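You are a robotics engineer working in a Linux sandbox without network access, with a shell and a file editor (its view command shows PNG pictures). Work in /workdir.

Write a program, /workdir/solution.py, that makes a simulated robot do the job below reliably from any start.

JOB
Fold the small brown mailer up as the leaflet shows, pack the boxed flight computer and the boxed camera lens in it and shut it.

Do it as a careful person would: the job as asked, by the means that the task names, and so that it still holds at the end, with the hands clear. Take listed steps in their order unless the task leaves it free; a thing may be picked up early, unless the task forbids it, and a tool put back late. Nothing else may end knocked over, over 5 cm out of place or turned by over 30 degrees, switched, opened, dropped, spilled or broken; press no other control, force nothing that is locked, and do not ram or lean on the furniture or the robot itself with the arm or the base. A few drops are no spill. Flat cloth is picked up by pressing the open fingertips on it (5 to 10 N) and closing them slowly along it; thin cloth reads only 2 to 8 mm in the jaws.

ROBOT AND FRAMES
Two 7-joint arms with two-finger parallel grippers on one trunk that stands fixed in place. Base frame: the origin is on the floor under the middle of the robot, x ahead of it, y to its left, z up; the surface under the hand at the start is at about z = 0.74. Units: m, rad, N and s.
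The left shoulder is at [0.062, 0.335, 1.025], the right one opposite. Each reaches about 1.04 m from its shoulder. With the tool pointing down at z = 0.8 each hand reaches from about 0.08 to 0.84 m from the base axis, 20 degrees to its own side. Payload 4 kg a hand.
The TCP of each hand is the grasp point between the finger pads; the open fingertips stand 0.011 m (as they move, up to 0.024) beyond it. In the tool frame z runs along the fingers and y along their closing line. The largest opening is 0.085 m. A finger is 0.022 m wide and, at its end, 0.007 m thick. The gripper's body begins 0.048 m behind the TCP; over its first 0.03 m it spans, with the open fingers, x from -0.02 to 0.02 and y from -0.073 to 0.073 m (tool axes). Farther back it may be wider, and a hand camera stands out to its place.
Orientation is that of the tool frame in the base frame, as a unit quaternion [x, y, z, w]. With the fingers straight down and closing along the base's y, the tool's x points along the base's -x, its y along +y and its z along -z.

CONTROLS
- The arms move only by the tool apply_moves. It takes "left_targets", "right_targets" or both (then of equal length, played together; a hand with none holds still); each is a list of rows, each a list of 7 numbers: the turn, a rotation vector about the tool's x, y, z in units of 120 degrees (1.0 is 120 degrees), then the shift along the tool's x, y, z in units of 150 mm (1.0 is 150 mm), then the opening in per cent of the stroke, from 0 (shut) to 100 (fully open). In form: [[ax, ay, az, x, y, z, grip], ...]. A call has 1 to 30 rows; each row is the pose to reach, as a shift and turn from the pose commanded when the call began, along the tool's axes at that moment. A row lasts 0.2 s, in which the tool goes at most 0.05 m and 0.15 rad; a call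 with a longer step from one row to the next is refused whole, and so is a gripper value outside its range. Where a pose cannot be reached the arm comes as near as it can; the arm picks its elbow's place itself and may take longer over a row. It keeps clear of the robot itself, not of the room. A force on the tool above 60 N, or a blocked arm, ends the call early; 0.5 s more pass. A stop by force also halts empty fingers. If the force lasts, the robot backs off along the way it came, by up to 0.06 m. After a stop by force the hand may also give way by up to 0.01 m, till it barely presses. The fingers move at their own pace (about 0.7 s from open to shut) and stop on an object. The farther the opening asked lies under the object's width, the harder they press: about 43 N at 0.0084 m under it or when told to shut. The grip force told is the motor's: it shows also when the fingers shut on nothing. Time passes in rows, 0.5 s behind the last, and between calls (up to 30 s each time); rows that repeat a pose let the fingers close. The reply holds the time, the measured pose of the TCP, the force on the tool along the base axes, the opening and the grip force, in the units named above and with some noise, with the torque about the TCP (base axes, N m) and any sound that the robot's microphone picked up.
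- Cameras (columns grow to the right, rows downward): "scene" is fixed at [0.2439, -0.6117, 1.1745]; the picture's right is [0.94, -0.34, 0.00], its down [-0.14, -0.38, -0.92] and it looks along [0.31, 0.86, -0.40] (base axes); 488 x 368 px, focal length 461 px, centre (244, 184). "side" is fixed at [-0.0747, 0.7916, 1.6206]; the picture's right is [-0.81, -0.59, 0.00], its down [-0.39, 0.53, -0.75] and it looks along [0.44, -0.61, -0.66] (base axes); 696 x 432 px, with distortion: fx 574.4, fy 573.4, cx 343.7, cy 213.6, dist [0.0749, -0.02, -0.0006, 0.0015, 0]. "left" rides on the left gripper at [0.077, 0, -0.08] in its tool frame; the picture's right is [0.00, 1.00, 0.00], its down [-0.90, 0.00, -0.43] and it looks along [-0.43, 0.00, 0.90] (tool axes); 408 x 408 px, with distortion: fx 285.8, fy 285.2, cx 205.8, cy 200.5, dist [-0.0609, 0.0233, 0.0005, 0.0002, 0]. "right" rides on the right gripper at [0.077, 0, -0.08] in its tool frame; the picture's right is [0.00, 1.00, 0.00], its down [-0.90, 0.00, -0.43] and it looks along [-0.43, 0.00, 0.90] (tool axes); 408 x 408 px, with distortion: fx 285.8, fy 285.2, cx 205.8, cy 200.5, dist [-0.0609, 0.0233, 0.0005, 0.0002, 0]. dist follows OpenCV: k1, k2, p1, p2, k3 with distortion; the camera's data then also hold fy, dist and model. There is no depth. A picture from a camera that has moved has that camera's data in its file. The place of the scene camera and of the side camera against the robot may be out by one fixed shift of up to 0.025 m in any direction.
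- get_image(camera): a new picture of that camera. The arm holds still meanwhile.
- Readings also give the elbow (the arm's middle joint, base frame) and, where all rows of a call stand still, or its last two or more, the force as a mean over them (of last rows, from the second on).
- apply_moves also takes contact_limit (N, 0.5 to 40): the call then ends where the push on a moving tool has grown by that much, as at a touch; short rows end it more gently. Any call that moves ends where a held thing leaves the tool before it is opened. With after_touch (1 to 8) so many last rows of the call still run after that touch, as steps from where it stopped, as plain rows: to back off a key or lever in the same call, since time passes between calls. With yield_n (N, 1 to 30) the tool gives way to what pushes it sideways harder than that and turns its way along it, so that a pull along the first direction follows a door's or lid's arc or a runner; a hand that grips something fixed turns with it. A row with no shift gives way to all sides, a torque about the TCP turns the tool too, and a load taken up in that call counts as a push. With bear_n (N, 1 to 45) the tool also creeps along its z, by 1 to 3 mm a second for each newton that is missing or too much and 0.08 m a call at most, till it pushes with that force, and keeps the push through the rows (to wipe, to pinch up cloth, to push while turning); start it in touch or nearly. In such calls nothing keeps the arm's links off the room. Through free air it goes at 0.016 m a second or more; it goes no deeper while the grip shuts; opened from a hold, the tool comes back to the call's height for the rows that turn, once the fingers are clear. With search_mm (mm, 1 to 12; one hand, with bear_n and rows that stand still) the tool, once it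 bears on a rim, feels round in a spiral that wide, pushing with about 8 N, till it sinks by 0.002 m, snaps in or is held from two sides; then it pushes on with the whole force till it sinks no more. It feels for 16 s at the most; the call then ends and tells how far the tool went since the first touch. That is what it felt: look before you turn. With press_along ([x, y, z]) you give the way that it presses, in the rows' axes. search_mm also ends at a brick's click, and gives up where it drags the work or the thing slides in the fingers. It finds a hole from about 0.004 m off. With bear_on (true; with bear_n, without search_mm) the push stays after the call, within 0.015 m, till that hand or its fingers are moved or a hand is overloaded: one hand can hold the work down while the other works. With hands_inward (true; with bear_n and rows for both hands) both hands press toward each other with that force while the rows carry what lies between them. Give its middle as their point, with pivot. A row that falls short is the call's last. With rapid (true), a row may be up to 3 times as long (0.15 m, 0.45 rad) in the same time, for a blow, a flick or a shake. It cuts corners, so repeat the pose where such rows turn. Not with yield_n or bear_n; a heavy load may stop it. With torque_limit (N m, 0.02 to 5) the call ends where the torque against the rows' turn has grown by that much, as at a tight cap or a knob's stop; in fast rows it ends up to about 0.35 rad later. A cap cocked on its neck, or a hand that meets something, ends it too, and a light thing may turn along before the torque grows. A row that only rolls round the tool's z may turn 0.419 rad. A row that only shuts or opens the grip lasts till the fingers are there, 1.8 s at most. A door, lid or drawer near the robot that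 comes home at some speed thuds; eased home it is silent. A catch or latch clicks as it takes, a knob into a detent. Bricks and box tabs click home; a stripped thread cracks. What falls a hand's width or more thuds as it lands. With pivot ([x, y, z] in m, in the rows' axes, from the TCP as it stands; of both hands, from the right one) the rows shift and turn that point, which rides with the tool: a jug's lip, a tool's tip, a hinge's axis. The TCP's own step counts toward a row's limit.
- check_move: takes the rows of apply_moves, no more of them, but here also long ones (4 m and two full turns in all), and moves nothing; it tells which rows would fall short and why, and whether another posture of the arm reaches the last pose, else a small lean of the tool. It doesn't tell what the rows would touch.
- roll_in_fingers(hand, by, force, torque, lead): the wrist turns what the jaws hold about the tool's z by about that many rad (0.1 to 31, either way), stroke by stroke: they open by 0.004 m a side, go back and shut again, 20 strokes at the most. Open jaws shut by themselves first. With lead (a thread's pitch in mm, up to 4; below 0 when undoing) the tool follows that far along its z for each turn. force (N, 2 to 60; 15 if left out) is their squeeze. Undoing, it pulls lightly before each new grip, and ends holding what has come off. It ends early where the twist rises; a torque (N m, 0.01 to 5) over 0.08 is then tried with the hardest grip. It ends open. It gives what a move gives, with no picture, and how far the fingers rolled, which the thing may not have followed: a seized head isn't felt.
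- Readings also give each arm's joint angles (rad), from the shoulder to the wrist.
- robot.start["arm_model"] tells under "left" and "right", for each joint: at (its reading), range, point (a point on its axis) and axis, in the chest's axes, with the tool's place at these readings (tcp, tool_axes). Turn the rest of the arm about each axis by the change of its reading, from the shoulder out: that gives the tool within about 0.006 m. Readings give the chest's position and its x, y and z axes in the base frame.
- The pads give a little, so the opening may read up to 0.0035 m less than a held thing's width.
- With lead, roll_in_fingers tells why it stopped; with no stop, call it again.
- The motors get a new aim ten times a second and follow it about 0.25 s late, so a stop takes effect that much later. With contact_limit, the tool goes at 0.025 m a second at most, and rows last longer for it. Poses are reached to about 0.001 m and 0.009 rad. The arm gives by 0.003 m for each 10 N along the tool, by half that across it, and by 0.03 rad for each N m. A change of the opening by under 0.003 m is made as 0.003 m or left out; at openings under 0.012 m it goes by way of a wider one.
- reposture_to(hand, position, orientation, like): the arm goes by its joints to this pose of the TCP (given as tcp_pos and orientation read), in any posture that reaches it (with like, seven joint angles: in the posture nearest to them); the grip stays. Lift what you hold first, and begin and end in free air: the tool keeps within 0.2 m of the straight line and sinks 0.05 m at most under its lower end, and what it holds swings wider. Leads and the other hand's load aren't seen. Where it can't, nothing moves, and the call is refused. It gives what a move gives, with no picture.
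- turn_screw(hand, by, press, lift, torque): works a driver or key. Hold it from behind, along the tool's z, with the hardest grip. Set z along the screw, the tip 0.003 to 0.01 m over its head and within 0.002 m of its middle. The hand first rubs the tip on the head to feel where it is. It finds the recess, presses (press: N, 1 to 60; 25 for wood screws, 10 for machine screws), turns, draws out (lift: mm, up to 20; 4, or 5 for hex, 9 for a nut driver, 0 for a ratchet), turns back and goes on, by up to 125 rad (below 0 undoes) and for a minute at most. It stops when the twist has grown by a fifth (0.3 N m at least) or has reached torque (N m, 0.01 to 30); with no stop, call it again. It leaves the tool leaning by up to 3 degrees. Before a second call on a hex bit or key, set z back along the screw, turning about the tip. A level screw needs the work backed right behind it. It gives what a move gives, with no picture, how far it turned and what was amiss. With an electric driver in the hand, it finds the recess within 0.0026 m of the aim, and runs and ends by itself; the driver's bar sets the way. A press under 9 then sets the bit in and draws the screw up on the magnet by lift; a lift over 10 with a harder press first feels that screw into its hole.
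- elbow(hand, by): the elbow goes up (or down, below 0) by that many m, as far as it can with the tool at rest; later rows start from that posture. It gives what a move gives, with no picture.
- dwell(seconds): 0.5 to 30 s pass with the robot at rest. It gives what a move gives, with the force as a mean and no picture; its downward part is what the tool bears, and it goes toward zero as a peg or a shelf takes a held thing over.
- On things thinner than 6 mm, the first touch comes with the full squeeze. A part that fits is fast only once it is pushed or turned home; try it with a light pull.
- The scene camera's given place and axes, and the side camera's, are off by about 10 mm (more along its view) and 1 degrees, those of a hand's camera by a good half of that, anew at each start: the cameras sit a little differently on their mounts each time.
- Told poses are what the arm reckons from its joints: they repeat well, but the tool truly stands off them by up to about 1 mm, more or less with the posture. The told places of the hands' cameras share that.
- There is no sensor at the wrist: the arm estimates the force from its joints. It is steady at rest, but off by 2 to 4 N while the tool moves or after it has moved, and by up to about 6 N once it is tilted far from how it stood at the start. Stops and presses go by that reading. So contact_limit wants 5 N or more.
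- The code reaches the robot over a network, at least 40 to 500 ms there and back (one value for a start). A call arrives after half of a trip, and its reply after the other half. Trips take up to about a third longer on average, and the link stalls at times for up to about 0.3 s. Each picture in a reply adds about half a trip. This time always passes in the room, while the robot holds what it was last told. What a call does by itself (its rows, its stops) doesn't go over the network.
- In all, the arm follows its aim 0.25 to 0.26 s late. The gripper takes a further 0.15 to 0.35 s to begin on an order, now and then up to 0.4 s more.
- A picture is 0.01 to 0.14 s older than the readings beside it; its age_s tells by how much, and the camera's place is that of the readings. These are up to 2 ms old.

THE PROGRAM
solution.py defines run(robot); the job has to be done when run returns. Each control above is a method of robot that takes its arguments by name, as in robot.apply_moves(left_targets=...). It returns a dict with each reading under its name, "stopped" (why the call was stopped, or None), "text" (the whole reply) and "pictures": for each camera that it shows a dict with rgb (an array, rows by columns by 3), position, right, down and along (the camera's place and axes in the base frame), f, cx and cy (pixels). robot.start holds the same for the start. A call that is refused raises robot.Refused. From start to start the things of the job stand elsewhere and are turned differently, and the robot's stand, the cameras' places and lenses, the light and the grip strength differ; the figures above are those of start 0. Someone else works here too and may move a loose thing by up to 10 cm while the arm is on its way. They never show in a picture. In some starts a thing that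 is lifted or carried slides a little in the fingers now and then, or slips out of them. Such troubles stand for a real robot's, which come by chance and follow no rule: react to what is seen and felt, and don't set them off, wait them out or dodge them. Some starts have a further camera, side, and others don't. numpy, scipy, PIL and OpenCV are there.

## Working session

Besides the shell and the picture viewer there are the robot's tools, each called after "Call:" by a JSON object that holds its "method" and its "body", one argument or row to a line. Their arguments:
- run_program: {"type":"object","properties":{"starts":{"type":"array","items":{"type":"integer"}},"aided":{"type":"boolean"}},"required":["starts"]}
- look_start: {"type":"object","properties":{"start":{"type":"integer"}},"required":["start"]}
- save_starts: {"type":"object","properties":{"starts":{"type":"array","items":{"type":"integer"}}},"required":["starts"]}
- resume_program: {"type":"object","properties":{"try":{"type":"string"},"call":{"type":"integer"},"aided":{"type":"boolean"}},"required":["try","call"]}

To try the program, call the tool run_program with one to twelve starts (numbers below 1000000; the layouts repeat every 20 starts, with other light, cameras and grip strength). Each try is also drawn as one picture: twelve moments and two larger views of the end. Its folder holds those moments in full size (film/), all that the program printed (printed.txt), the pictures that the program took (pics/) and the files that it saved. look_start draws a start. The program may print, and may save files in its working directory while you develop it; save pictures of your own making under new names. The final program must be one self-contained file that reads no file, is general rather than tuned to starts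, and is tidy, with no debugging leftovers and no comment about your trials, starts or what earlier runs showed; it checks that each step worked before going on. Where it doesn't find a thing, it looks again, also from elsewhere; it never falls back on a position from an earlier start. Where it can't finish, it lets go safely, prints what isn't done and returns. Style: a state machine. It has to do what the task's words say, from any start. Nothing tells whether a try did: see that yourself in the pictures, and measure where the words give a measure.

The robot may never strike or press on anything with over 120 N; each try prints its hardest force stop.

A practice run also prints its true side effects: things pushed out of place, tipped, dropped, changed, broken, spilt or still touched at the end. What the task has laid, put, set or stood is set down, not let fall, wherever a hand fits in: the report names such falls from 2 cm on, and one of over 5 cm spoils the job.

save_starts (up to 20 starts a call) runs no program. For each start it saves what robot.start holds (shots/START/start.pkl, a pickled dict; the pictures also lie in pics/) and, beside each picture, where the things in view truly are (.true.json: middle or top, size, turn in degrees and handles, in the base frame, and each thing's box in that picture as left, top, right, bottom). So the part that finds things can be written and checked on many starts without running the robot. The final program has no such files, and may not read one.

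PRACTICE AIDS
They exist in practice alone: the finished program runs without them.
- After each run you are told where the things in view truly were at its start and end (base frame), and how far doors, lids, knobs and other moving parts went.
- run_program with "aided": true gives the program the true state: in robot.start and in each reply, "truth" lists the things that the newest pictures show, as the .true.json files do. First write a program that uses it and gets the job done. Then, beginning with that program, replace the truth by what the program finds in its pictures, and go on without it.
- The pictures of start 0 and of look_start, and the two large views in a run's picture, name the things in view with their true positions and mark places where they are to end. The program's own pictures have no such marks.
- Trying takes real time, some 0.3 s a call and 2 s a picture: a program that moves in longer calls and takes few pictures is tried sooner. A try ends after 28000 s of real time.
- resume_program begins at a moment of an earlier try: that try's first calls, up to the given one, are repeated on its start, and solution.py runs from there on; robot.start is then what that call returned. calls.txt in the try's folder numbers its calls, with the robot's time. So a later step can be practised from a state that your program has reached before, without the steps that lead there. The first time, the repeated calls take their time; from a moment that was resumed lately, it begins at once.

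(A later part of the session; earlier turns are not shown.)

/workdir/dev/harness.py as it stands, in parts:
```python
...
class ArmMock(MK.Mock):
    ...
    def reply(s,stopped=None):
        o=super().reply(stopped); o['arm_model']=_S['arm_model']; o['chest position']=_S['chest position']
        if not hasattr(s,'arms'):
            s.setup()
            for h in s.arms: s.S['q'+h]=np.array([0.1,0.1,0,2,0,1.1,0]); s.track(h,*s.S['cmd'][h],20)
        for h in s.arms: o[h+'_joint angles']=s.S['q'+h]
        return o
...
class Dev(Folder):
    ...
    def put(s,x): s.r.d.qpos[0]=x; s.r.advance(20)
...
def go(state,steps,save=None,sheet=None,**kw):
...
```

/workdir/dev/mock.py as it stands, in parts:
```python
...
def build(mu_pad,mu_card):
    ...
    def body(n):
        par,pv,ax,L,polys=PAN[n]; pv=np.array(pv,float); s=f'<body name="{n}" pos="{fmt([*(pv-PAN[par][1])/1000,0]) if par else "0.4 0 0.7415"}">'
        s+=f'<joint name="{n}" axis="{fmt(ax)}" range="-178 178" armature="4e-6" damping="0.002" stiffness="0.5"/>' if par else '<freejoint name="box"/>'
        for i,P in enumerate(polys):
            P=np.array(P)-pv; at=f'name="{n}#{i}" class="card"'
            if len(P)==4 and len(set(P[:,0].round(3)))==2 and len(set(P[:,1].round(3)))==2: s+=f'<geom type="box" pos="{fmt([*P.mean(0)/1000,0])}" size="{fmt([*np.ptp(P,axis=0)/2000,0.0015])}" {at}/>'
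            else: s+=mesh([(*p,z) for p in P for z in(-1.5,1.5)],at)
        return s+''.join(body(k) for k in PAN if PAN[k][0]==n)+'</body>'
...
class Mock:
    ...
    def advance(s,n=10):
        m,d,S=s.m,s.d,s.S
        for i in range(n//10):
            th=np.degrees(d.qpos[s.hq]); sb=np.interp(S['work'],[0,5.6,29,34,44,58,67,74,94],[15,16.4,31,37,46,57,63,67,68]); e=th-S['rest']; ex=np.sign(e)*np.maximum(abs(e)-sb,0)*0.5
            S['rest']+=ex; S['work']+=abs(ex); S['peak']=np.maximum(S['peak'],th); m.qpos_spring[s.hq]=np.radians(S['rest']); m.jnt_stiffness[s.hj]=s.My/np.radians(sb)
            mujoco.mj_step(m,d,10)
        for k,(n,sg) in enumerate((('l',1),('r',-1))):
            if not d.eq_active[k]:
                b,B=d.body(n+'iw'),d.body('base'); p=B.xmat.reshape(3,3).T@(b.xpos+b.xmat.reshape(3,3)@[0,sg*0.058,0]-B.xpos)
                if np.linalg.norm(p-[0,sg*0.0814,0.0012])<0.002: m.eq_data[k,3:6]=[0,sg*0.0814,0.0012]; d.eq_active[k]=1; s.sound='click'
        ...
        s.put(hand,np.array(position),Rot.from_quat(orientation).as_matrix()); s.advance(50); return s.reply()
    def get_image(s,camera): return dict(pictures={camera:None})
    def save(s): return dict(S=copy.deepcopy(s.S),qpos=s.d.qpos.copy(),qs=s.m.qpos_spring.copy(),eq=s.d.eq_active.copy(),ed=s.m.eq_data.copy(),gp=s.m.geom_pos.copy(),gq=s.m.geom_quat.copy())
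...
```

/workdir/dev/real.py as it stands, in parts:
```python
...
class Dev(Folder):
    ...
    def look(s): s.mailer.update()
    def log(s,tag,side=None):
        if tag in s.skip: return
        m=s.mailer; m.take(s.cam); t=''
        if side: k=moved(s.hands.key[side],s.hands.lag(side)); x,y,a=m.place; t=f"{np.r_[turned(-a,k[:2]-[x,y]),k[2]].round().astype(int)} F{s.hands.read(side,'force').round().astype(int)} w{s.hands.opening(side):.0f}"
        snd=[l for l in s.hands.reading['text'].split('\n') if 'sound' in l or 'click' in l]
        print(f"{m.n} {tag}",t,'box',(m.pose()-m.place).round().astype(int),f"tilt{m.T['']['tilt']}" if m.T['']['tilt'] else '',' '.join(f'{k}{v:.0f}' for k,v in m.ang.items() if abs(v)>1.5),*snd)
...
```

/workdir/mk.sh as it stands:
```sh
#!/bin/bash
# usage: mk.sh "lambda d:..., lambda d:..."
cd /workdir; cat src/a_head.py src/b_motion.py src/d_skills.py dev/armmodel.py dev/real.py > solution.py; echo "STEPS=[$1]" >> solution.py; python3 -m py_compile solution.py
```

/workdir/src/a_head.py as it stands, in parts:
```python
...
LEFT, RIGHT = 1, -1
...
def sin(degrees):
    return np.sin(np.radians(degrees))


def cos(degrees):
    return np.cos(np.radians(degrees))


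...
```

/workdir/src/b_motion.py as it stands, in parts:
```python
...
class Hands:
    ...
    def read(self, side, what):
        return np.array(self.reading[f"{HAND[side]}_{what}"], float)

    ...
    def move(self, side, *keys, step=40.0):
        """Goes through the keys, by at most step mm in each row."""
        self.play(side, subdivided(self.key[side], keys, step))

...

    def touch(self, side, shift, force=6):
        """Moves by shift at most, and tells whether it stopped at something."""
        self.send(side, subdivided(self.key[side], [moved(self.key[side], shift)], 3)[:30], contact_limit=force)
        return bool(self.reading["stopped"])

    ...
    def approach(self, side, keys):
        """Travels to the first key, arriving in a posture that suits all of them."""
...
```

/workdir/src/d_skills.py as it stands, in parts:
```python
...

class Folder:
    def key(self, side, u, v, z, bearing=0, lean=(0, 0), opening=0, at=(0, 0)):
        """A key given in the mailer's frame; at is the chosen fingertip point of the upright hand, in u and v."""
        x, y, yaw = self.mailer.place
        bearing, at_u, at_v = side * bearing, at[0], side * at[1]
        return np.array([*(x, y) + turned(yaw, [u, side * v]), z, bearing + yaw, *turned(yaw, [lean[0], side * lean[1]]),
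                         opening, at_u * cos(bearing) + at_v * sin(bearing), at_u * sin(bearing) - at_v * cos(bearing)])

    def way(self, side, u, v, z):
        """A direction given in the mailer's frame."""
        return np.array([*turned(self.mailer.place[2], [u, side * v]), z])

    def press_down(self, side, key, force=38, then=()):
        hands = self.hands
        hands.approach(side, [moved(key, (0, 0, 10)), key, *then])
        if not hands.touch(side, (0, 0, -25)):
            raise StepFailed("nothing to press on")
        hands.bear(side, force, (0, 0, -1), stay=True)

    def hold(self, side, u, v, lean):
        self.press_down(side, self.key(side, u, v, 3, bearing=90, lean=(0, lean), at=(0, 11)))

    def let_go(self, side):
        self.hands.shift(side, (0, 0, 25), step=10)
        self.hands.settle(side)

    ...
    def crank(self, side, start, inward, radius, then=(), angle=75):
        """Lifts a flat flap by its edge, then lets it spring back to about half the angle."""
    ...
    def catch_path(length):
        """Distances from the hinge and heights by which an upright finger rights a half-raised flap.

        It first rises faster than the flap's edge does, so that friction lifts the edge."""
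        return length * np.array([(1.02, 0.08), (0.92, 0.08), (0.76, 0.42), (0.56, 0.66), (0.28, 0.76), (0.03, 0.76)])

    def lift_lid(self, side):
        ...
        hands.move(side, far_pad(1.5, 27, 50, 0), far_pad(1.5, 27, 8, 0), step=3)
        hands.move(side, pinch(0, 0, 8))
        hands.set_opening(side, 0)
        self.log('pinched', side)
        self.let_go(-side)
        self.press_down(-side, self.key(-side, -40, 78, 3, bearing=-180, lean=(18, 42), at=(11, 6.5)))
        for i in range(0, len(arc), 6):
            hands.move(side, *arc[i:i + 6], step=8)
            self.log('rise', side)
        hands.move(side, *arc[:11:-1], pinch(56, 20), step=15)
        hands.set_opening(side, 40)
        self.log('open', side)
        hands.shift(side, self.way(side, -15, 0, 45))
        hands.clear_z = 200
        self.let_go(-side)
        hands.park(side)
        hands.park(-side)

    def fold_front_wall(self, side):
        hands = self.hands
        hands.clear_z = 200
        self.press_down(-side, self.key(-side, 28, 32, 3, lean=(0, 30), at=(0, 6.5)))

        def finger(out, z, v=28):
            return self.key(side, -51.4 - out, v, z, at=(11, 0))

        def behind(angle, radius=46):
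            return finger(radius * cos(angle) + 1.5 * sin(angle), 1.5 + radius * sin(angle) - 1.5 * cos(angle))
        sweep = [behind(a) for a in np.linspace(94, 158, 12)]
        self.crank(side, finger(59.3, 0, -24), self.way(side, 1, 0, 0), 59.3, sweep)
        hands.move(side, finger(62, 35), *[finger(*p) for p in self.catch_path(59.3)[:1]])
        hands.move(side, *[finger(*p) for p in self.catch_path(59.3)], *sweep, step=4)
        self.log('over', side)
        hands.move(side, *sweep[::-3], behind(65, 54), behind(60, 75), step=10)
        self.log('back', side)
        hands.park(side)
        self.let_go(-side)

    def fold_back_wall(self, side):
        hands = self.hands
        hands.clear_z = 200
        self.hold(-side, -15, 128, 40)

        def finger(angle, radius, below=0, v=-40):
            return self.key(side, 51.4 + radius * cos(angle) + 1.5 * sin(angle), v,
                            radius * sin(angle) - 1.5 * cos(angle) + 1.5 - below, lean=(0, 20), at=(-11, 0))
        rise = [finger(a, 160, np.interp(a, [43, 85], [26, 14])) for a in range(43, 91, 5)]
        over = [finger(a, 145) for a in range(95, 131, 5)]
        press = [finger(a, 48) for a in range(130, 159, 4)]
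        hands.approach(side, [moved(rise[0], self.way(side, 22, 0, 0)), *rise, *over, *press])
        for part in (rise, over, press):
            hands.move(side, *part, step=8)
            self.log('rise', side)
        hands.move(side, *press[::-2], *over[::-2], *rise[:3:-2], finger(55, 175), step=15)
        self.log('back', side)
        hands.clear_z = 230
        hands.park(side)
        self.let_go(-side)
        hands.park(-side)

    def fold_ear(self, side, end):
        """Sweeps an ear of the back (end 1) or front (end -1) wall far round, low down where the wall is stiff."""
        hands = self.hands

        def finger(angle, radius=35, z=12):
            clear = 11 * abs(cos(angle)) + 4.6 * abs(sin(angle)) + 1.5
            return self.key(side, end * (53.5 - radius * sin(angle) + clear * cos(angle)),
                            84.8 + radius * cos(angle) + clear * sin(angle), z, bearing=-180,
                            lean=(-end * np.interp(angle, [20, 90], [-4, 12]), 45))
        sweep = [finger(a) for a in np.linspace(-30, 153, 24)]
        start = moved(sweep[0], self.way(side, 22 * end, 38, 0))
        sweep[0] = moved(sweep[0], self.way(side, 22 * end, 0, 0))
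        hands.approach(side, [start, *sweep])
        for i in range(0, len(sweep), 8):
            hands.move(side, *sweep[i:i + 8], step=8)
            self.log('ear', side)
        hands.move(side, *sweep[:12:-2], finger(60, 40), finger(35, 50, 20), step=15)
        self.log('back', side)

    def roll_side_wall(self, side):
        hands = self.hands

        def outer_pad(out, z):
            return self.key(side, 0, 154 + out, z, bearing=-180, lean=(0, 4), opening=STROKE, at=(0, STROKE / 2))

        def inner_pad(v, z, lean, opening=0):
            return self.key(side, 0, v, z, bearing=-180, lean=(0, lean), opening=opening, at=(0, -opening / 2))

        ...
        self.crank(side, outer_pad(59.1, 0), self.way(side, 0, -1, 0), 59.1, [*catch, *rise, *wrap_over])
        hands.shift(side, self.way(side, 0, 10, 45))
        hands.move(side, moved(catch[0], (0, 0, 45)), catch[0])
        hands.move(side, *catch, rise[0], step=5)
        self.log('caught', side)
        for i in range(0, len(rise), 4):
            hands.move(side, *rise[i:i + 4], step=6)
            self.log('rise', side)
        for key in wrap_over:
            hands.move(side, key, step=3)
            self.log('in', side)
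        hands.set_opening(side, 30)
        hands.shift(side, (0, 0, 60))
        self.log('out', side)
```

Call:
{"method": "resume_program", "body": {
  "try": "023_start6",
  "call": 151,
  "aided": true
}}

```text
start 6: the program ran to its end; ended at 443 s after 46 calls; force stops 0; side effects: returns box is still touched; picture: runs/026_start6/film.png
truly, at the start (base frame, m): small brown mailer middle [0.428, 0.009, 0.741], turned -82.0 degrees; boxed flight computer middle [0.388, 0.304, 0.748], turned -28.0 degrees; small brown mailer inside top [0.432, 0.01, 0.743], turned -82.0 degrees; boxed camera lens middle [0.397, -0.291, 0.748], turned 134.0 degrees; small brown mailer right inner wall middle [0.453, -0.172, 0.741], turned to -0.0 degrees (shut 90.0, open 0.0); small brown mailer right wall top middle [0.448, -0.14, 0.741], turned to -0.0 degrees (shut 90.0, open 0.0); small brown mailer right back ear middle [0.521, -0.086, 0.741], turned to 0.0 degrees (shut 90.0, open 0.0); small brown mailer right outer wall middle [0.444, -0.108, 0.741], turned to -0.0 degrees (shut 90.0, open 0.0); small brown mailer right lid wing middle [0.6, -0.067, 0.741], turned to 0.0 degrees (shut 90.0, open 0.0); small brown mailer right front ear middle [0.364, -0.108, 0.741], turned to -0.0 degrees (shut 90.0, open 0.0); small brown mailer back wall middle [0.508, 0.02, 0.741], turned to -0.0 degrees (shut 90.0, open 0.0); small brown mailer left inner wall middle [0.404, 0.191, 0.741], turned to -0.0 degrees (shut 90.0, open 0.0); small brown mailer left wall top middle [0.408, 0.159, 0.741], turned to -0.0 degrees (shut 90.0, open 0.0); small brown mailer lid middle [0.587, 0.031, 0.741], turned to -0.0 degrees (shut 90.0, open 0.0); small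 brown mailer left outer wall middle [0.412, 0.126, 0.741], turned to -0.0 degrees (shut 90.0, open 0.0); small brown mailer left back ear middle [0.493, 0.127, 0.741], turned to 0.0 degrees (shut 90.0, open 0.0)
truly, at the end (base frame, m): small brown mailer middle [0.478, 0.002, 0.741], turned -89.0 degrees; boxed flight computer middle [0.388, 0.304, 0.748], turned -28.0 degrees; small brown mailer inside top [0.482, 0.002, 0.743], turned -89.0 degrees; boxed camera lens middle [0.397, -0.291, 0.748], turned 134.0 degrees; small brown mailer left inner wall middle [0.475, 0.105, 0.814], turned to 63.4 degrees (shut 90.0, open 0.0); small brown mailer right outer wall middle [0.481, -0.116, 0.742], turned to 0.2 degrees (shut 90.0, open 0.0); small brown mailer left wall top middle [0.475, 0.126, 0.792], turned to 22.0 degrees (shut 90.0, open 0.0); small brown mailer right front ear middle [0.417, -0.107, 0.767], turned to -7.7 degrees (shut 90.0, open 0.0); small brown mailer right back ear middle [0.542, -0.104, 0.768], turned to -4.7 degrees (shut 90.0, open 0.0); small brown mailer front wall middle [0.417, 0.001, 0.769], turned to 72.4 degrees (shut 90.0, open 0.0); small brown mailer back wall middle [0.538, 0.003, 0.77], turned to 73.5 degrees (shut 90.0, open 0.0); small brown mailer left lid wing middle [0.557, 0.102, 0.846], turned to 0.4 degrees (shut 90.0, open 0.0); small brown mailer left front ear middle [0.437, 0.091, 0.775], turned to 77.1 degrees (shut 90.0, open 0.0); small brown mailer left back ear middle [0.514, 0.092, 0.775], turned to 78.6 degrees (shut 90.0, open 0.0); small brown mailer left outer wall middle [0.475, 0.108, 0.765], turned to 53.6 degrees (shut 90.0, open 0.0); small brown mailer right wall top middle [0.481, -0.149, 0.742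], turned to 0.2 degrees (shut 90.0, open 0.0)
truly, parts that move: small brown mailer right inner wall turns from 90 (shut) to 0 (open) degrees: -0 at the start, -0 to -0 on the way, 0 at the end; small brown mailer right wall top turns from 90 (shut) to 0 (open) degrees: -0 at the start, -0 to 0.2 on the way, 0.2 at the end; small brown mailer right back ear turns from 90 (shut) to 0 (open) degrees: 0 at the start, -4.8 to 0 on the way, -4.7 at the end; small brown mailer right outer wall turns from 90 (shut) to 0 (open) degrees: -0 at the start, -0 to 0.2 on the way, 0.2 at the end; small brown mailer right lid wing turns from 90 (shut) to 0 (open) degrees: 0 at the start, 0 to 0 on the way, 0 at the end; small brown mailer right front ear turns from 90 (shut) to 0 (open) degrees: -0 at the start, -7.7 to -0 on the way, -7.7 at the end; small brown mailer back wall turns from 90 (shut) to 0 (open) degrees: -0 at the start, -0 to 73.6 on the way, 73.5 at the end; small brown mailer left inner wall turns from 90 (shut) to 0 (open) degrees: -0 at the start, -0 to 111.7 on the way, 63.4 at the end
   left approach 0.85 2.69
2 released [  0 209  37] F[-1 -1  2] w85 box [0 0 0]  bw74 fw72 lbe78 lfe77 liw40 rbe-5 rfe-8
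3 caught [  0 170   8] F[2 1 0] w0 box [0 0 0]  bw74 fw72 lbe78 lfe77 liw46 low3 lwt2 rbe-5 rfe-8
4 rise [  0 157  37] F[ 1 -1 -1] w0 box [0 0 0]  bw74 fw72 lbe78 lfe77 liw59 low18 lwt6 rbe-5 rfe-8
5 rise [  0 127  64] F[1 2 0] w0 box [0 0 0]  bw74 fw72 lbe78 lfe77 liw63 low48 lwt7 rbe-5 rfe-8
6 rise [ 0 85 74] F[1 0 4] w0 box [0 0 0]  bw73 fw72 lbe86 lfe86 liw67 low82 lwt8 rbe-5 rfe-8
7 in [ 0 82 80] F[2 0 3] w28 box [0 0 0]  bw73 fw72 lbe84 lfe83 liw68 low74 lwt8 rbe-5 rfe-8
8 in [ 0 70 83] F[ 2 -1  4] w41 box [0 0 0]  bw73 fw72 lbe86 lfe85 liw67 low79 lwt8 rbe-5 rfe-8
9 in [ 0 60 82] F[-1  1  3] w47 box [0 0 0]  bw73 fw72 lbe88 lfe87 liw67 low84 lwt8 rbe-5 rfe-8
10 in [ 0 53 69] F[-1  0  4] w44 box [0 0 0]  bw73 fw72 lbe89 lfe89 liw80 low90 lwt10 rbe-5 rfe-8
11 in [ 0 56 55] F[-2  0  9] w40 box [0 0 0]  bw73 fw72 lbe102 lfe101 liw102 low94 lwt13 rbe-5 rfe-8
12 in [ 0 62 48] F[-3  3 18] w39 box [1 0 0]  bw74 fw72 lbe108 lfe106 liw111 low95 lwt19 rbe-5 rfe-8
13 in [ 0 71 41] F[-4  7 21] w37 box [1 0 0]  bw73 fw72 lbe97 lfe97 liw110 low92 lwt40 rbe-5 rfe-8
14 in [ 1 77 40] F[-3  1 23] w37 box [1 0 0]  bw73 fw72 lbe96 lfe96 liw109 low92 lwt43 rbe-5 rfe-8
   left left the tool 1 2
15 out [ 0 81 88] F[-1  0  0] w30 box [1 0 0]  bw74 fw72 lbe79 lfe77 liw63 low54 lwt22 rbe-5 rfe-8
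17 end  box [0 0 0]  bw74 fw72 lbe79 lfe77 liw63 low54 lwt22 rbe-5 rfe-8
[478.    2.    1.3] clock 441.4
```

```bash
cd /workdir; cat >> dev/real.py <<'E'
def exp_fw(self,side=RIGHT):
        hands = self.hands
        hands.clear_z = 200
        self.press_down(-side, self.key(-side, 28, 32, 3, lean=(0, 30), at=(0, 6.5)))
        def finger(out, z, v=28):
            return self.key(side, -51.4 - out, v, z, at=(11, 0))
        def behind(angle, radius=46):
            return finger(radius * cos(angle) + 1.5 * sin(angle), 1.5 + radius * sin(angle) - 1.5 * cos(angle))
        sweep = [behind(a) for a in np.linspace(94, 158, 12)]
        self.crank(side, finger(59.3, 0, -24), self.way(side, 1, 0, 0), 59.3, sweep)
        hands.move(side, finger(62, 35), *[finger(*p) for p in self.catch_path(59.3)[:1]])
        hands.move(side, *[finger(*p) for p in self.catch_path(59.3)], sweep[0], step=4)
        for top,dw in ((140,0),(140,0),(140,5),(140,20),(158,0),(158,10),(166,0),(172,0),(172,10)):
            sw=[behind(a) for a in np.linspace(94, top, 12)]
            hands.move(side,*sw,step=6)
            if dw: self.r.dwell(seconds=dw)
            self.log(f'over {top} {dw}', side)
            hands.move(side, *sw[::-2], behind(70), step=8)
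            self.log('back', side)
E
./mk.sh "exp_fw"
```

```text
(no output)
```

Call:
{"method": "resume_program", "body": {
  "try": "021_start6",
  "call": 77,
  "aided": true
}}

```text
start 6: the program ran to its end; ended at 357 s after 61 calls; force stops 0; side effects: returns box is still touched; picture: runs/027_start6/film.png
truly, at the start (base frame, m): small brown mailer middle [0.428, 0.009, 0.741], turned -82.0 degrees; boxed flight computer middle [0.388, 0.304, 0.748], turned -28.0 degrees; small brown mailer inside top [0.432, 0.01, 0.743], turned -82.0 degrees; boxed camera lens middle [0.397, -0.291, 0.748], turned 134.0 degrees; small brown mailer right inner wall middle [0.453, -0.172, 0.741], turned to -0.0 degrees (shut 90.0, open 0.0); small brown mailer right wall top middle [0.448, -0.14, 0.741], turned to -0.0 degrees (shut 90.0, open 0.0); small brown mailer right back ear middle [0.521, -0.086, 0.741], turned to 0.0 degrees (shut 90.0, open 0.0); small brown mailer right outer wall middle [0.444, -0.108, 0.741], turned to -0.0 degrees (shut 90.0, open 0.0); small brown mailer right lid wing middle [0.6, -0.067, 0.741], turned to 0.0 degrees (shut 90.0, open 0.0); small brown mailer right front ear middle [0.364, -0.108, 0.741], turned to -0.0 degrees (shut 90.0, open 0.0); small brown mailer back wall middle [0.508, 0.02, 0.741], turned to -0.0 degrees (shut 90.0, open 0.0); small brown mailer left inner wall middle [0.404, 0.191, 0.741], turned to -0.0 degrees (shut 90.0, open 0.0); small brown mailer left wall top middle [0.408, 0.159, 0.741], turned to -0.0 degrees (shut 90.0, open 0.0); small brown mailer lid middle [0.587, 0.031, 0.741], turned to -0.0 degrees (shut 90.0, open 0.0); small brown mailer left outer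 wall middle [0.412, 0.126, 0.741], turned to -0.0 degrees (shut 90.0, open 0.0); small brown mailer left back ear middle [0.493, 0.127, 0.741], turned to 0.0 degrees (shut 90.0, open 0.0)
truly, at the end (base frame, m): small brown mailer middle [0.479, -0.001, 0.741], turned -89.0 degrees; boxed flight computer middle [0.388, 0.304, 0.748], turned -28.0 degrees; small brown mailer inside top [0.483, -0.001, 0.743], turned -89.0 degrees; boxed camera lens middle [0.397, -0.291, 0.748], turned 134.0 degrees; small brown mailer back wall middle [0.552, 0.001, 0.762], turned to 42.9 degrees (shut 90.0, open 0.0); small brown mailer front wall middle [0.431, -0.002, 0.771], turned to 95.8 degrees (shut 90.0, open 0.0); small brown mailer left back ear middle [0.549, 0.108, 0.761], turned to 0.2 degrees (shut 90.0, open 0.0); small brown mailer left outer wall middle [0.477, 0.117, 0.742], turned to 0.2 degrees (shut 90.0, open 0.0); small brown mailer right front ear middle [0.417, -0.103, 0.771], turned to -42.6 degrees (shut 90.0, open 0.0); small brown mailer left front ear middle [0.414, 0.1, 0.771], turned to -42.6 degrees (shut 90.0, open 0.0); small brown mailer left wall top middle [0.477, 0.15, 0.742], turned to 0.0 degrees (shut 90.0, open 0.0); small brown mailer lid middle [0.611, 0.001, 0.815], turned to -0.5 degrees (shut 90.0, open 0.0); small brown mailer left lid wing middle [0.609, 0.1, 0.816], turned to 0.5 degrees (shut 90.0, open 0.0); small brown mailer right outer wall middle [0.481, -0.119, 0.742], turned to 0.1 degrees (shut 90.0, open 0.0); small brown mailer left inner wall middle [0.476, 0.182, 0.742], turned to -0.0 degrees (shut 90.0, open 0.0); small brown mailer right back ear middle [0.553, -0.107, 0.761], turned to 0.0 degrees (shut 90.0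, open 0.0)
truly, parts that move: small brown mailer right inner wall turns from 90 (shut) to 0 (open) degrees: -0 at the start, -0 to 0.1 on the way, 0.1 at the end; small brown mailer right wall top turns from 90 (shut) to 0 (open) degrees: -0 at the start, -0 to 0.3 on the way, 0.2 at the end; small brown mailer right back ear turns from 90 (shut) to 0 (open) degrees: 0 at the start, 0 to 0 on the way, 0 at the end; small brown mailer right outer wall turns from 90 (shut) to 0 (open) degrees: -0 at the start, -0 to 0.1 on the way, 0.1 at the end; small brown mailer right lid wing turns from 90 (shut) to 0 (open) degrees: 0 at the start, 0 to 0.1 on the way, 0.1 at the end; small brown mailer right front ear turns from 90 (shut) to 0 (open) degrees: -0 at the start, -74.7 to -0 on the way, -42.6 at the end; small brown mailer back wall turns from 90 (shut) to 0 (open) degrees: -0 at the start, -0 to 42.9 on the way, 42.9 at the end; small brown mailer left inner wall turns from 90 (shut) to 0 (open) degrees: -0 at the start, -0 to -0 on the way, -0 at the end
   right approach 0.07 0.67
2 released [-107   24   36] F[ 1 -1  2] w0 box [ 6 -2  0]  bw43 fw40
3 over 140 0 [-16 -27  34] F[ 1 -2  7] w0 box [ 6 -2  0]  bw43 fw132
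4 back [-68 -28  45] F[ 0 -2  2] w0 box [ 6 -2  0]  bw43 fw70
5 over 140 0 [-16 -28  33] F[-2 -1  6] w0 box [ 7 -2  0]  bw43 fw133
6 back [-68 -28  44] F[ 2 -2  1] w0 box [ 7 -2  0]  bw43 fw74
7 over 140 5 [-17 -28  34] F[-1 -2  4] w0 box [ 7 -2  0]  bw43 fw132
8 back [-68 -29  45] F[ 1 -1  0] w0 box [ 7 -2  0]  bw43 fw78
9 over 140 20 [-16 -28  33] F[-1  0  6] w0 box [ 7 -3  0]  bw43 fw132
10 back [-69 -28  44] F[ 0 -1  2] w0 box [ 7 -3  0]  bw43 fw78
11 over 158 0 [-11 -28  27] F[-7 -4 17] w0 box [ 7 -3  0]  bw43 fw144 lfe-21 rfe-21
12 back [-69 -28  45] F[ 0 -2  2] w0 box [ 7 -3  0]  bw43 fw83 lfe-8 rfe-8
13 over 158 10 [-10 -28  26] F[-5 -4 16] w0 box [ 7 -3  0]  bw43 fw147 lfe-28 rfe-28
14 back [-69 -28  45] F[ 0 -2  4] w0 box [ 7 -3  0]  bw43 fw88 lfe-14 rfe-14
15 over 166 0 [ -9 -28  24] F[-7 -6 20] w0 box [ 7 -3  0]  bw43 fw151 lfe-41 rfe-41
16 back [-69 -28  45] F[ 1 -1  1] w0 box [ 7 -3  0]  bw43 fw90 lfe-26 rfe-26
17 over 172 0 [ -6 -28  18] F[-4 -4 18] w0 box [ 7 -3  0]  bw43 fw160 lfe-73 rfe-73
18 back [-68 -28  44] F[1 0 1] w0 box [ 7 -3  0]  bw43 fw93 lfe-36 rfe-36
19 over 172 10 [ -6 -28  17] F[-4 -4 15] w0 box [ 7 -3  0]  bw43 fw160 lfe-75 rfe-75
20 back [-68 -28  44] F[ 0 -1  3] w0 box [ 7 -3  0]  bw43 fw96 lfe-43 rfe-43
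22 end  box [0 0 0]  bw43 fw96 lfe-43 rfe-43
[479.  -1.   1.] clock 355.0
```

```bash
cd /workdir; python3 - <<'E'
s=open('src/b_motion.py').read()
s=s.replace('''    def touch(self, side, shift, force=6):''','''    def wait(self, seconds):
        self.reading = self.robot.dwell(seconds=seconds)

    def touch(self, side, shift, force=6):''')
open('src/b_motion.py','w').write(s)
s=open('src/d_skills.py').read()
s=s.replace('''        self.log('over', side)
        hands.move(side, *sweep[::-3]''','''        hands.wait(SET_TIME)
        self.log('over', side)
        hands.move(side, *sweep[::-3]''')
s=s.replace("np.linspace(94, 158, 12)","np.linspace(94, 161, 12)")
s=s.replace('''        self.crank(side, finger(59.3, 0, -24), self.way(side, 1, 0, 0), 59.3, sweep)
''','''        self.crank(side, finger(59.3, 0, -24), self.way(side, 1, 0, 0), 59.3, sweep)
        self.look()
        sweep = [behind(a) for a in np.linspace(94, 161, 12)]
''')
s=s.replace("range(130, 159, 4)","range(130, 163, 4)")
s=s.replace('''            self.log('rise', side)
        hands.move(side, *press[::-2]''','''            self.log('rise', side)
        hands.wait(SET_TIME)
        self.log('over', side)
        hands.move(side, *press[::-2]''')
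s=s.replace('''        for i in range(0, len(sweep), 8):
            hands.move(side, *sweep[i:i + 8], step=8)
            self.log('ear', side)
''','''        hands.move(side, *sweep, step=8)
        hands.wait(SET_TIME)
        self.log('ear', side)
''')
s=s.replace('''    def roll_side_wall''','''    def right_walls(self, side):
        """Pushes the front wall and the lid upright again; folding the ears leaves them leaning out."""
        hands = self.hands
        for end, z, outside, inside in ((-1, 45, 85, 50.5), (1, 140, 125, 38)):
            start, stop = (self.key(side, end * u, 45, z, bearing=-180, lean=(0, 15), at=(-11 * end, 0)) for u in (outside, inside))
            hands.approach(side, [start, stop])
            hands.move(side, stop, step=6)
            self.log('nudge', side)
            hands.move(side, start, step=10)
            self.log('back', side)

    def roll_side_wall''')
s=s.replace("class Folder:","SET_TIME = 8\n\n\nclass Folder:")
s=s.replace('''        for key in wrap_over:
            hands.move(side, key, step=3)
            self.log('in', side)
''','''        hands.move(side, *wrap_over[:4], step=3)
        self.log('in', side)
        for key in wrap_over[4:]:
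            hands.move(side, key, step=3)
            self.log('in', side)
''')
open('src/d_skills.py','w').write(s)
s=open('dev/real.py').read()
s=s[:s.index('def exp_fw')]
open('dev/real.py','w').write(s)
s=open('dev/mock.py').read()
s=s.replace('''            th=np.degrees(d.qpos[s.hq]); sb=np.interp(S['work'],[0,5.6,29,34,44,58,67,74,94],[15,16.4,31,37,46,57,63,67,68]); e=th-S['rest']; ex=np.sign(e)*np.maximum(abs(e)-sb,0)*0.5
            S['rest']+=ex; S['work']+=abs(ex); S['peak']=np.maximum(S['peak'],th); m.qpos_spring[s.hq]=np.radians(S['rest']); m.jnt_stiffness[s.hj]=s.My/np.radians(sb)
''','''            th=np.degrees(d.qpos[s.hq]); r=S['rest']
            fast=np.sign(th)*np.maximum(0.45*abs(th)-6,0); slow=np.sign(th)*np.maximum(0.6*abs(th)-8,0)
            more=(abs(th-r)>16)&((slow-r)*(th-r)>0); r=np.where(more,r+(slow-r)*0.01/3,r); r=np.where((abs(th-r)>16)&((fast-r)*(th-r)>0),fast,r)
            S['rest']=r; S['peak']=np.maximum(S['peak'],th); m.qpos_spring[s.hq]=np.radians(r); k=1.3*s.My/np.radians(np.maximum(abs(th-r),40)); m.jnt_stiffness[s.hj]=k
            m.dof_frictionloss[m.jnt_dofadr[s.hj]]=1.3*s.My/40*np.clip(2+abs(r)*0.12,0,8)
''')
s=s.replace('damping="0.002" stiffness="0.5"','damping="0.002" stiffness="0.5" frictionloss="0.001" solreffriction="0.003 1" solimpfriction="0.99 0.999 0.001"')
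s=s.replace("    def get_image","    def dwell(s,seconds): s.advance(int(seconds*1000)); return s.reply()\n    def get_image")
open('dev/mock.py','w').write(s)
E
cat > /tmp/t.py <<'E'
exec(open('/workdir/dev/harness.py').read())
d=go('lid',[lambda d:d.put(0.475),lambda d:d.fold_front_wall(RIGHT),lambda d:d.fold_back_wall(RIGHT)],'walls',mu_pad=0.6)
d=go('walls',[lambda d:d.hold(RIGHT,0,40,22),lambda d:d.fold_ear(LEFT,1),lambda d:d.fold_ear(LEFT,-1),lambda d:d.right_walls(LEFT)],'ears',mu_pad=0.6)
d=go('ears',[lambda d:d.roll_side_wall(LEFT)],'side1',mu_pad=0.6)
E
python3 /tmp/t.py | cut -c1-230
```

```text
   left approach 0.07 1.84
   reposture left [-0.23  0.29  0.24  1.73 -0.54  1.41  0.64]
[148] released [-106.2   24.1   36.9] F[0. 0. 0.] w0.0 box [ 0.6 -0.1  0. ] tilt0 fw31 bw51 t52 
       base/L.padn:37.9 R.padp/table:3.5 R.padn/table:3.5 fw/R.padp:6.0 fw/R.padn:6.4
[204] over [ -9.7 -28.   19.7] F[-4.4 -0.1  6.2] w-0.0 box [ 0.2 -0.1  0.1] tilt0 fw158 bw51 t52 lfe-30 rfe-30 
       base/L.padn:37.8 fw/R.backp:5.1 fw/R.backn:5.0 fw/R.padp:4.4 fw/R.padn:4.6 lfe/low:19.6 rfe/row:19.6
[220] back [-90.2 -28.   65.7] F[0. 0. 0.] w-0.0 box [ 0.2 -0.1  0.1] tilt0 fw88 bw51 t52 lfe-11 rfe-11 
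       base/L.padn:37.8 fw/R.padp:3.6 fw/R.padn:3.7 lfe/low:15.2 rfe/row:15.2
[316] rise [ 58.8  40.  147.2] F[ 1.1 -0.  -0.4] w0.0 box [-0.  0. -0.] tilt0 fw86 bw76 l20 t52 lfe-10 rfe-10 
       base/L.padn:37.8 R.knucklep/t:0.6 l/R.backp:1.2 R.backp/t:0.2 l/R.padp:1.3
[335] rise [-40.2  40.  113.8] F[1.6 0.  0.9] w-0.0 box [-0.1  0.  -0. ] tilt0 fw86 bw105 l41 t52 lfe-10 rfe-10 
       l/R.padp:1.9
FAILED the right hand was held up
[348] end  box [-0.1  0.  -0. ] tilt0 fw102 bw83 l96 t52 lfe-10 rfe-10 
       l/R.padp:60.5 fw/l:19.0
worst {'left': (np.float64(1.87), array([-0.1 ,  0.72, -0.09,  2.46, -1.57,  0.9 ,  0.04])), 'right': (np.float64(0.45), array([ 0.85,  0.75, -0.06,  1.81,  0.07,  0.59, -0.95]))} time 78
16s real
   left approach 0.26 6.0
   reposture left [-0.41  0.47  0.18  1.65  2.49 -1.61  0.79]
[97] ear [25.3 60.3 12.4] F[-1.3  2.   1.2] w-0.0 box [ 0.  -0.1 -0. ] tilt0 fw75 bw74 t52 lfe-10 lbe147 rfe-10 rbe-14 
       lbe/L.backn:1.2 lbe/L.padn:3.8
[108] back [ 35.6 133.3  20. ] F[0. 0. 0.] w0.0 box [ 0.  -0.1 -0. ] tilt0 fw75 bw74 t52 lfe-10 lbe84 rfe-10 rbe-14 
       lbe/L.padn:3.5
   left approach 1.26 1.26
[161] ear [-25.3  60.2  12.3] F[1.4 1.9 1.1] w-0.0 box [-0.  -0.1  0. ] tilt0 fw74 bw74 t52 lfe147 lbe79 rfe-10 rbe-14 
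       L.backn/lfe:1.3 L.padn/lfe:3.8
[172] back [-35.6 133.3  20. ] F[0. 0. 0.] w0.0 box [-0.  -0.1  0. ] tilt0 fw74 bw75 t52 lfe84 lbe79 rfe-10 rbe-14 
       L.padn/lfe:3.4
   left approach 0.48 1.07
   reposture left [-1.11  0.92 -1.83  1.73  0.69  1.5   2.41]
[208] nudge [-51.6  45.   45.5] F[-3.8  0.1  1.8] w-0.0 box [ 0.  -0.1 -0. ] tilt0 fw92 bw75 t52 lfe79 lbe79 rfe-10 rbe-14 
       fw/L.backp:3.9 lfe/low:2.6
[214] back [-85.  45.  45.] F[0. 0. 0.] w-0.0 box [ 0.  -0.1 -0. ] tilt0 fw79 bw74 t52 lfe79 lbe79 rfe-10 rbe-14 
       fw/L.backp:0.4
[247] nudge [ 42.4  46.8 139. ] F[15.6  6.1 -3.5] w-0.5 box [-6.7 -1.   4.4] tilt0 fw75 bw75 l26 t45 lfe79 lbe79 rfe-10 rbe-14 
       l/L.backp:3.9 l/R.couplern:17.8 l/L.padp:11.7 R.palm/t:7.2 l/L.padn:16.4
[258] back [125.  45. 140.] F[0. 0. 0.] w0.0 box [-6.6 -1.   4.4] tilt0 fw75 bw76 l7 t51 lfe79 lbe79 rfe-10 rbe-14 
       l/L.padn:4.4 l/R.couplern:6.9 l/L.backn:0.4
[258] end  box [-6.6 -1.   4.4] tilt0 fw75 bw76 l7 t51 lfe79 lbe79 rfe-10 rbe-14 
       
worst {'left': (np.float64(1.26), array([-0.21,  0.87, -0.17,  2.4 ,  1.44, -0.66,  1.86])), 'right': (np.float64(0.43), array([ 0.16,  0.82, -0.39,  1.9 , -0.22,  0.3 , -1.8 ]))} time 68
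14s real
   left approach 0.81 1.72
   reposture left [ 0.93  0.29  1.13  1.78  2.79 -1.26  0.25]
[110] released [ -0.1 209.3  36.4] F[0. 0. 0.] w85.0 box [ 0.8 -0.6  0.2] tilt0 fw75 bw75 l6 t52 lfe79 lbe79 lwt8 liw19 rfe-10 rbe-14 
       base/R.padp:18.4 base/R.padn:19.8 L.padp/table:6.1 L.padp/liw:12.6
[143] caught [  0.1 175.6  13. ] F[-0.6 20.  16.7] w-0.5 box [  3.8 -35.5   0.4] tilt0 fw75 bw75 l5 t52 lfe79 lbe79 liw17 rfe-10 rbe-14 
       base/R.padp:28.1 base/R.padn:28.9 L.padn/liw:24.8 blue/L.couplerp:15.9
[152] rise [  0.2 159.7  39.5] F[ 0.1 11.9 10.7] w0.1 box [  3.8 -36.1   0.4] tilt0 fw75 bw75 l5 t52 lfe79 lbe79 lwt12 liw36 rfe-10 rbe-14 
       base/R.padp:19.2 base/R.padn:18.9 L.padn/liw:22.2 blue/L.couplerp:11.5
[162] rise [  0.3 126.3  64.2] F[1.1 2.  1.4] w-0.0 box [  3.8 -36.1   0.4] tilt0 fw75 bw75 l6 t52 lfe79 lbe79 low6 lwt36 liw43 rfe-10 rbe-14 
       base/R.padp:19.0 base/R.padn:18.9 L.padn/liw:14.2
[172] rise [ 0.4 85.8 71.8] F[1.2 1.7 1.6] w0.0 box [  3.8 -36.1   0.4] tilt0 fw75 bw75 l6 t52 lfe79 lbe79 low18 lwt51 liw52 rfe-10 rbe-14 
       base/R.padp:18.9 base/R.padn:18.9 L.padn/liw:2.6
[191] in [ 0.2 54.4 66.7] F[0.7 1.4 2.1] w42.0 box [  3.8 -36.1   0.4] tilt0 fw75 bw75 l6 t52 lfe79 lbe79 low33 lwt60 liw59 rfe-10 rbe-14 
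       base/R.padp:18.9 base/R.padn:18.9 L.padn/liw:2.8
[199] in [ 0.2 56.5 50.9] F[0.6 1.6 2.7] w36.9 box [  3.8 -36.1   0.4] tilt0 fw76 bw76 l6 t52 lfe87 lbe87 low22 lwt72 liw66 rfe-10 rbe-14 
       base/R.padp:19.0 base/R.padn:18.9 lfe/liw:13.9 lbe/liw:14.7 L.padn/liw:32.9
[206] in [ 0.1 62.  39. ] F[0.5 0.2 2.9] w30.0 box [  3.8 -36.    0.4] tilt0 fw75 bw75 l6 t52 lfe84 lbe84 low8 lwt77 liw73 rfe-10 rbe-14 
       base/R.padp:19.0 base/R.padn:18.9 L.padn/liw:3.3
[212] in [-0.  69.9 31. ] F[-0.  -0.4  3.1] w21.0 box [  3.8 -36.    0.4] tilt0 fw75 bw75 l6 t52 lfe82 lbe82 lwt65 liw91 rfe-10 rbe-14 
       base/R.padp:19.2 base/R.padn:19.1 L.padn/liw:5.8
[218] in [-0.  79.9 29.2] F[-0.  -0.2  3.9] w9.0 box [  3.8 -36.    0.4] tilt0 fw75 bw75 l6 t52 lfe81 lbe81 lwt69 liw84 rfe-10 rbe-14 
       base/R.padp:19.0 base/R.padn:18.9 L.padn/liw:3.4
[226] out [-0.  80.1 88.1] F[0. 0. 0.] w30.0 box [  3.8 -36.    0.4] tilt0 fw75 bw75 l6 t52 lfe84 lbe84 low13 lwt39 liw44 rfe-10 rbe-14 
       base/R.padp:19.0 base/R.padn:18.9 L.padn/liw:3.5 lfe/liw:0.3 lbe/liw:0.4
[226] end  box [  3.8 -36.    0.4] tilt0 fw75 bw75 l6 t52 lfe84 lbe84 low13 lwt39 liw44 rfe-10 rbe-14 
       
worst {'left': (np.float64(0.94), array([ 1.06,  0.8 ,  0.78,  1.82,  2.4 , -0.84,  0.03])), 'right': (np.float64(0.06), array([ 0.11, -0.03,  0.01,  1.87,  0.  ,  1.29, -0.1 ]))} time 45
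9s real
```

```bash
cd /workdir; python3 - <<'E'
s=open('dev/mock.py').read()
s=s.replace("k=1.3*s.My/np.radians(np.maximum(abs(th-r),40)); m.jnt_stiffness[s.hj]=k","e=np.maximum(abs(th-r),0.1); m.jnt_stiffness[s.hj]=s.My*(0.8*np.tanh(e/14)+e/200)/np.radians(e)")
s=s.replace("1.3*s.My/40*np.clip(2+abs(r)*0.12,0,8)","s.My*np.clip(0.1+abs(r)*0.008,0,0.4)")
open('dev/mock.py','w').write(s)
s=open('src/d_skills.py').read()
s=s.replace('''    def let_go(''','''    def hold_floor(self, side):
        self.press_down(side, self.key(side, -5, 55, 3, bearing=-180, lean=(-15, 25), at=(-11, 6.5)))

    def let_go(''')
open('src/d_skills.py','w').write(s)
E
cat > /tmp/t.py <<'E'
exec(open('/workdir/dev/harness.py').read())
Dev.quiet=True
d=go(None,[lambda d:d.lift_lid(RIGHT)],'lid',mu_pad=0.7,x=0.4)
d=go('lid',[lambda d:d.put(0.475),lambda d:d.fold_front_wall(RIGHT),lambda d:d.fold_back_wall(RIGHT)],'walls',mu_pad=0.7)
Dev.quiet=False
d=go('walls',[lambda d:d.hold_floor(RIGHT),lambda d:d.fold_ear(LEFT,1),lambda d:d.fold_ear(LEFT,-1),lambda d:d.right_walls(LEFT)],'ears',mu_pad=0.7)
d=go('ears',[lambda d:d.roll_side_wall(LEFT)],'side1',mu_pad=0.7)
E
python3 /tmp/t.py | cut -c1-330
```

```text
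FAILED the left hand was held up
[199] end  box [ 0.6 -0.2  0. ] tilt0 t89 
       R.padn/table:6.1 R.padn/t:20.8 R.padp/t:22.0 L.couplerp/R.plug:82.1 L.backp/R.plug:2.5
worst {'left': (np.float64(0.06), array([ 0.11, -0.03,  0.01,  1.87,  0.  ,  1.3 , -0.1 ])), 'right': (np.float64(0.4), array([ 0.57,  1.17,  0.18,  0.82, -0.21,  1.23, -1.99]))} time 40
19s real
   left approach 0.07 1.84
   reposture left [-0.23  0.29  0.24  1.73 -0.54  1.41  0.64]
[423] end  box [ 2.4 -0.1  0.8] tilt0 fw86 bw88 l-3 t52 lfe-9 lbe-11 rfe-9 rbe-11 
       base/L.padn:37.9 R.padp/table:3.5 R.padn/table:3.5 fw/R.padp:6.1 fw/R.padn:6.5 fw/R.backp:6.6 fw/R.backn:7.6 lfe/low:26.1 rfe/row:26.1 R.plug/t:0.8 R.knucklep/t:0.8 l/R.backp:2.1 R.backp/t:0.5 l/R.padp:6.7 lbe/low:27.6 rbe/row:27.6 bw/R.padp:32.0 fw/llw:0.5 fw/rlw:0.6 fw/l:1.8
worst {'left': (np.float64(1.87), array([-0.1 ,  0.72, -0.09,  2.46, -1.57,  0.9 ,  0.04])), 'right': (np.float64(0.45), array([ 0.85,  0.75, -0.06,  1.81,  0.07,  0.59, -0.95]))} time 101
21s real
   right approach 0.28 1.78
   reposture right [ 0.39  0.14  0.93  1.96  2.46 -1.2   0.84]
   left approach 0.23 19.65
   reposture left [-0.43  0.46  0.17  1.67  2.48 -1.59  0.78]
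[84] ear [25.2 60.2 12.2] F[-1.5  1.9  0.6] w-0.1 box [-0.  0. -0.] tilt0 fw86 bw86 l-3 t52 lfe-9 lbe152 rfe-9 rbe-11 
       base/R.padn:37.9 lbe/L.backn:0.9 lbe/L.padn:4.3
[95] back [ 35.6 133.3  20. ] F[0. 0. 0.] w-0.0 box [-0.  0. -0.] tilt0 fw86 bw87 l-3 t52 lfe-9 lbe85 rfe-9 rbe-11 
       base/R.padn:37.8 lbe/L.padn:2.3
   left approach 1.05 1.05
[148] ear [-25.2  60.2  12.1] F[1.5 1.8 0.5] w-0.1 box [-0. -0.  0.] tilt0 fw84 bw88 l-3 t52 lfe151 lbe82 rfe-9 rbe-11 
       base/R.padn:37.8 L.backn/lfe:0.9 L.padn/lfe:4.1 lbe/L.knucklen:1.4
[159] back [-35.6 133.3  20. ] F[0. 0. 0.] w-0.0 box [-0. -0.  0.] tilt0 fw85 bw87 l-3 t52 lfe84 lbe25 rfe-9 rbe-11 
       base/R.padn:37.8 L.padn/lfe:2.2 lbe/L.knucklen:5.2
   left approach 0.46 1.08
   reposture left [ 0.51  0.23  0.93  1.79  2.7  -1.34  0.53]
[195] nudge [-51.6  45.   45.3] F[-3.9 -0.1  0.9] w-0.0 box [ 0.  0. -0.] tilt0 fw92 bw88 l-3 t52 lfe81 lbe23 rfe-9 rbe-11 
       base/R.padn:37.8 fw/L.backp:4.0 lfe/low:3.6
[201] back [-85.  45.  45.] F[0. 0. 0.] w-0.0 box [ 0.  0. -0.] tilt0 fw87 bw88 l-3 t52 lfe81 lbe23 rfe-9 rbe-11 
       base/R.padn:37.8
[234] nudge [ 38.2  45.  139.9] F[ 0.7  0.  -0.3] w0.0 box [ 0.  0. -0.] tilt0 fw86 bw95 l3 t52 lfe81 lbe23 rfe-9 rbe-11 
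       base/R.padn:37.8 l/L.backp:0.7 l/L.padp:1.1 lbe/low:0.6
[245] back [125.  45. 140.] F[0. 0. 0.] w0.0 box [ 0.  0. -0.] tilt0 fw86 bw89 l-3 t52 lfe81 lbe23 rfe-9 rbe-11 
       base/R.padn:37.8
[245] end  box [ 0.  0. -0.] tilt0 fw86 bw89 l-3 t52 lfe81 lbe23 rfe-9 rbe-11 
       
worst {'left': (np.float64(1.05), array([-0.21,  0.87, -0.2 ,  2.37,  1.42, -0.65,  1.82])), 'right': (np.float64(0.3), array([ 0.62,  0.77,  0.31,  2.13,  1.24, -0.52,  1.41]))} time 65
11s real
[102] released [ -0.  209.3  36.4] F[0. 0. 0.] w85.0 box [ 0.  -0.4 -0. ] tilt0 fw86 bw88 l-3 t52 lfe81 lbe23 lwt2 liw25 rfe-9 rbe-11 
       base/R.padn:37.8 L.padp/table:6.1 L.padp/liw:12.2
[135] caught [  0.1 178.   11.7] F[-0.1 29.3 12.5] w-0.5 box [ -1.2 -28.2  -0.5] tilt0 fw86 bw88 l-3 t52 lfe81 lbe23 liw23 rfe-9 rbe-11 
       base/R.padn:46.9 L.padn/liw:31.9 L.backn/liw:48.4
[144] rise [ -0.1 158.8  38.8] F[-0.4  8.5  8.4] w0.1 box [ -1.2 -28.2  -0.5] tilt0 fw86 bw88 l-3 t52 lfe81 lbe23 lwt13 liw43 rfe-9 rbe-11 
       base/R.padn:39.0 L.backn/liw:30.8 L.padn/liw:3.7
[154] rise [ -0.  126.3  63.6] F[-0.1  1.7 -0.9] w-0.1 box [ -1.3 -27.5  -0.5] tilt0 fw86 bw84 l-3 t52 lfe81 lbe24 low5 lwt46 liw42 rfe-9 rbe-11 
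       base/R.padn:38.9 L.padn/liw:4.1 L.backn/liw:4.2 lbe/low:5.2
[164] rise [ 0.  85.3 71.3] F[0. 0. 0.] w-0.0 box [ -1.3 -27.3  -0.5] tilt0 fw86 bw87 l-3 t52 lfe81 lbe24 lwt17 liw25 rfe-9 rbe-11 
       base/R.padn:38.7 L.padn/liw:3.4 lbe/low:2.2 L.padp/liw:4.4
[183] in [ 0.  54.  66.1] F[0. 0. 0.] w42.0 box [ -1.3 -27.2  -0.5] tilt0 fw86 bw88 l-3 t52 lfe81 lbe23 lwt16 liw24 rfe-9 rbe-11 
       base/R.padn:38.6
[191] in [ 0.  56.  50.1] F[0. 0. 0.] w37.0 box [ -1.3 -27.2  -0.5] tilt0 fw86 bw88 l-3 t52 lfe81 lbe23 lwt16 liw24 rfe-9 rbe-11 
       base/R.padn:38.5
[198] in [ 0.  62.  38.1] F[0. 0. 0.] w30.0 box [ -1.3 -27.2  -0.5] tilt0 fw86 bw88 l-3 t52 lfe81 lbe23 lwt16 liw24 rfe-9 rbe-11 
       base/R.padn:38.4
[204] in [ 0.1 69.8 30.3] F[ 0.3 -0.7  0.5] w21.0 box [ -1.3 -27.1  -0.5] tilt0 fw87 bw88 l-3 t52 lfe72 lbe23 lwt16 liw24 rfe-9 rbe-11 
       base/R.padn:38.4 L.padn/lfe:1.3
[210] in [ 0.  80.  28.1] F[0. 0. 0.] w9.0 box [ -1.3 -27.1  -0.5] tilt0 fw86 bw88 l-3 t52 lfe26 lbe23 lwt16 liw24 rfe-9 rbe-11 
       base/R.padn:38.3 L.padn/lfe:1.6
[218] out [ 0.  80.1 88.1] F[0. 0. 0.] w30.0 box [ -1.3 -27.1  -0.5] tilt0 fw86 bw88 l-3 t52 lfe24 lbe23 lwt16 liw24 rfe-9 rbe-11 
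       base/R.padn:38.3
[218] end  box [ -1.3 -27.1  -0.5] tilt0 fw86 bw88 l-3 t52 lfe24 lbe23 lwt16 liw24 rfe-9 rbe-11 
       
worst {'left': (np.float64(0.81), array([ 0.96,  0.79,  0.68,  1.71,  2.51, -0.87, -0.01])), 'right': (np.float64(0.06), array([ 0.11, -0.03,  0.01,  1.87,  0.  ,  1.29, -0.1 ]))} time 44
7s real
```

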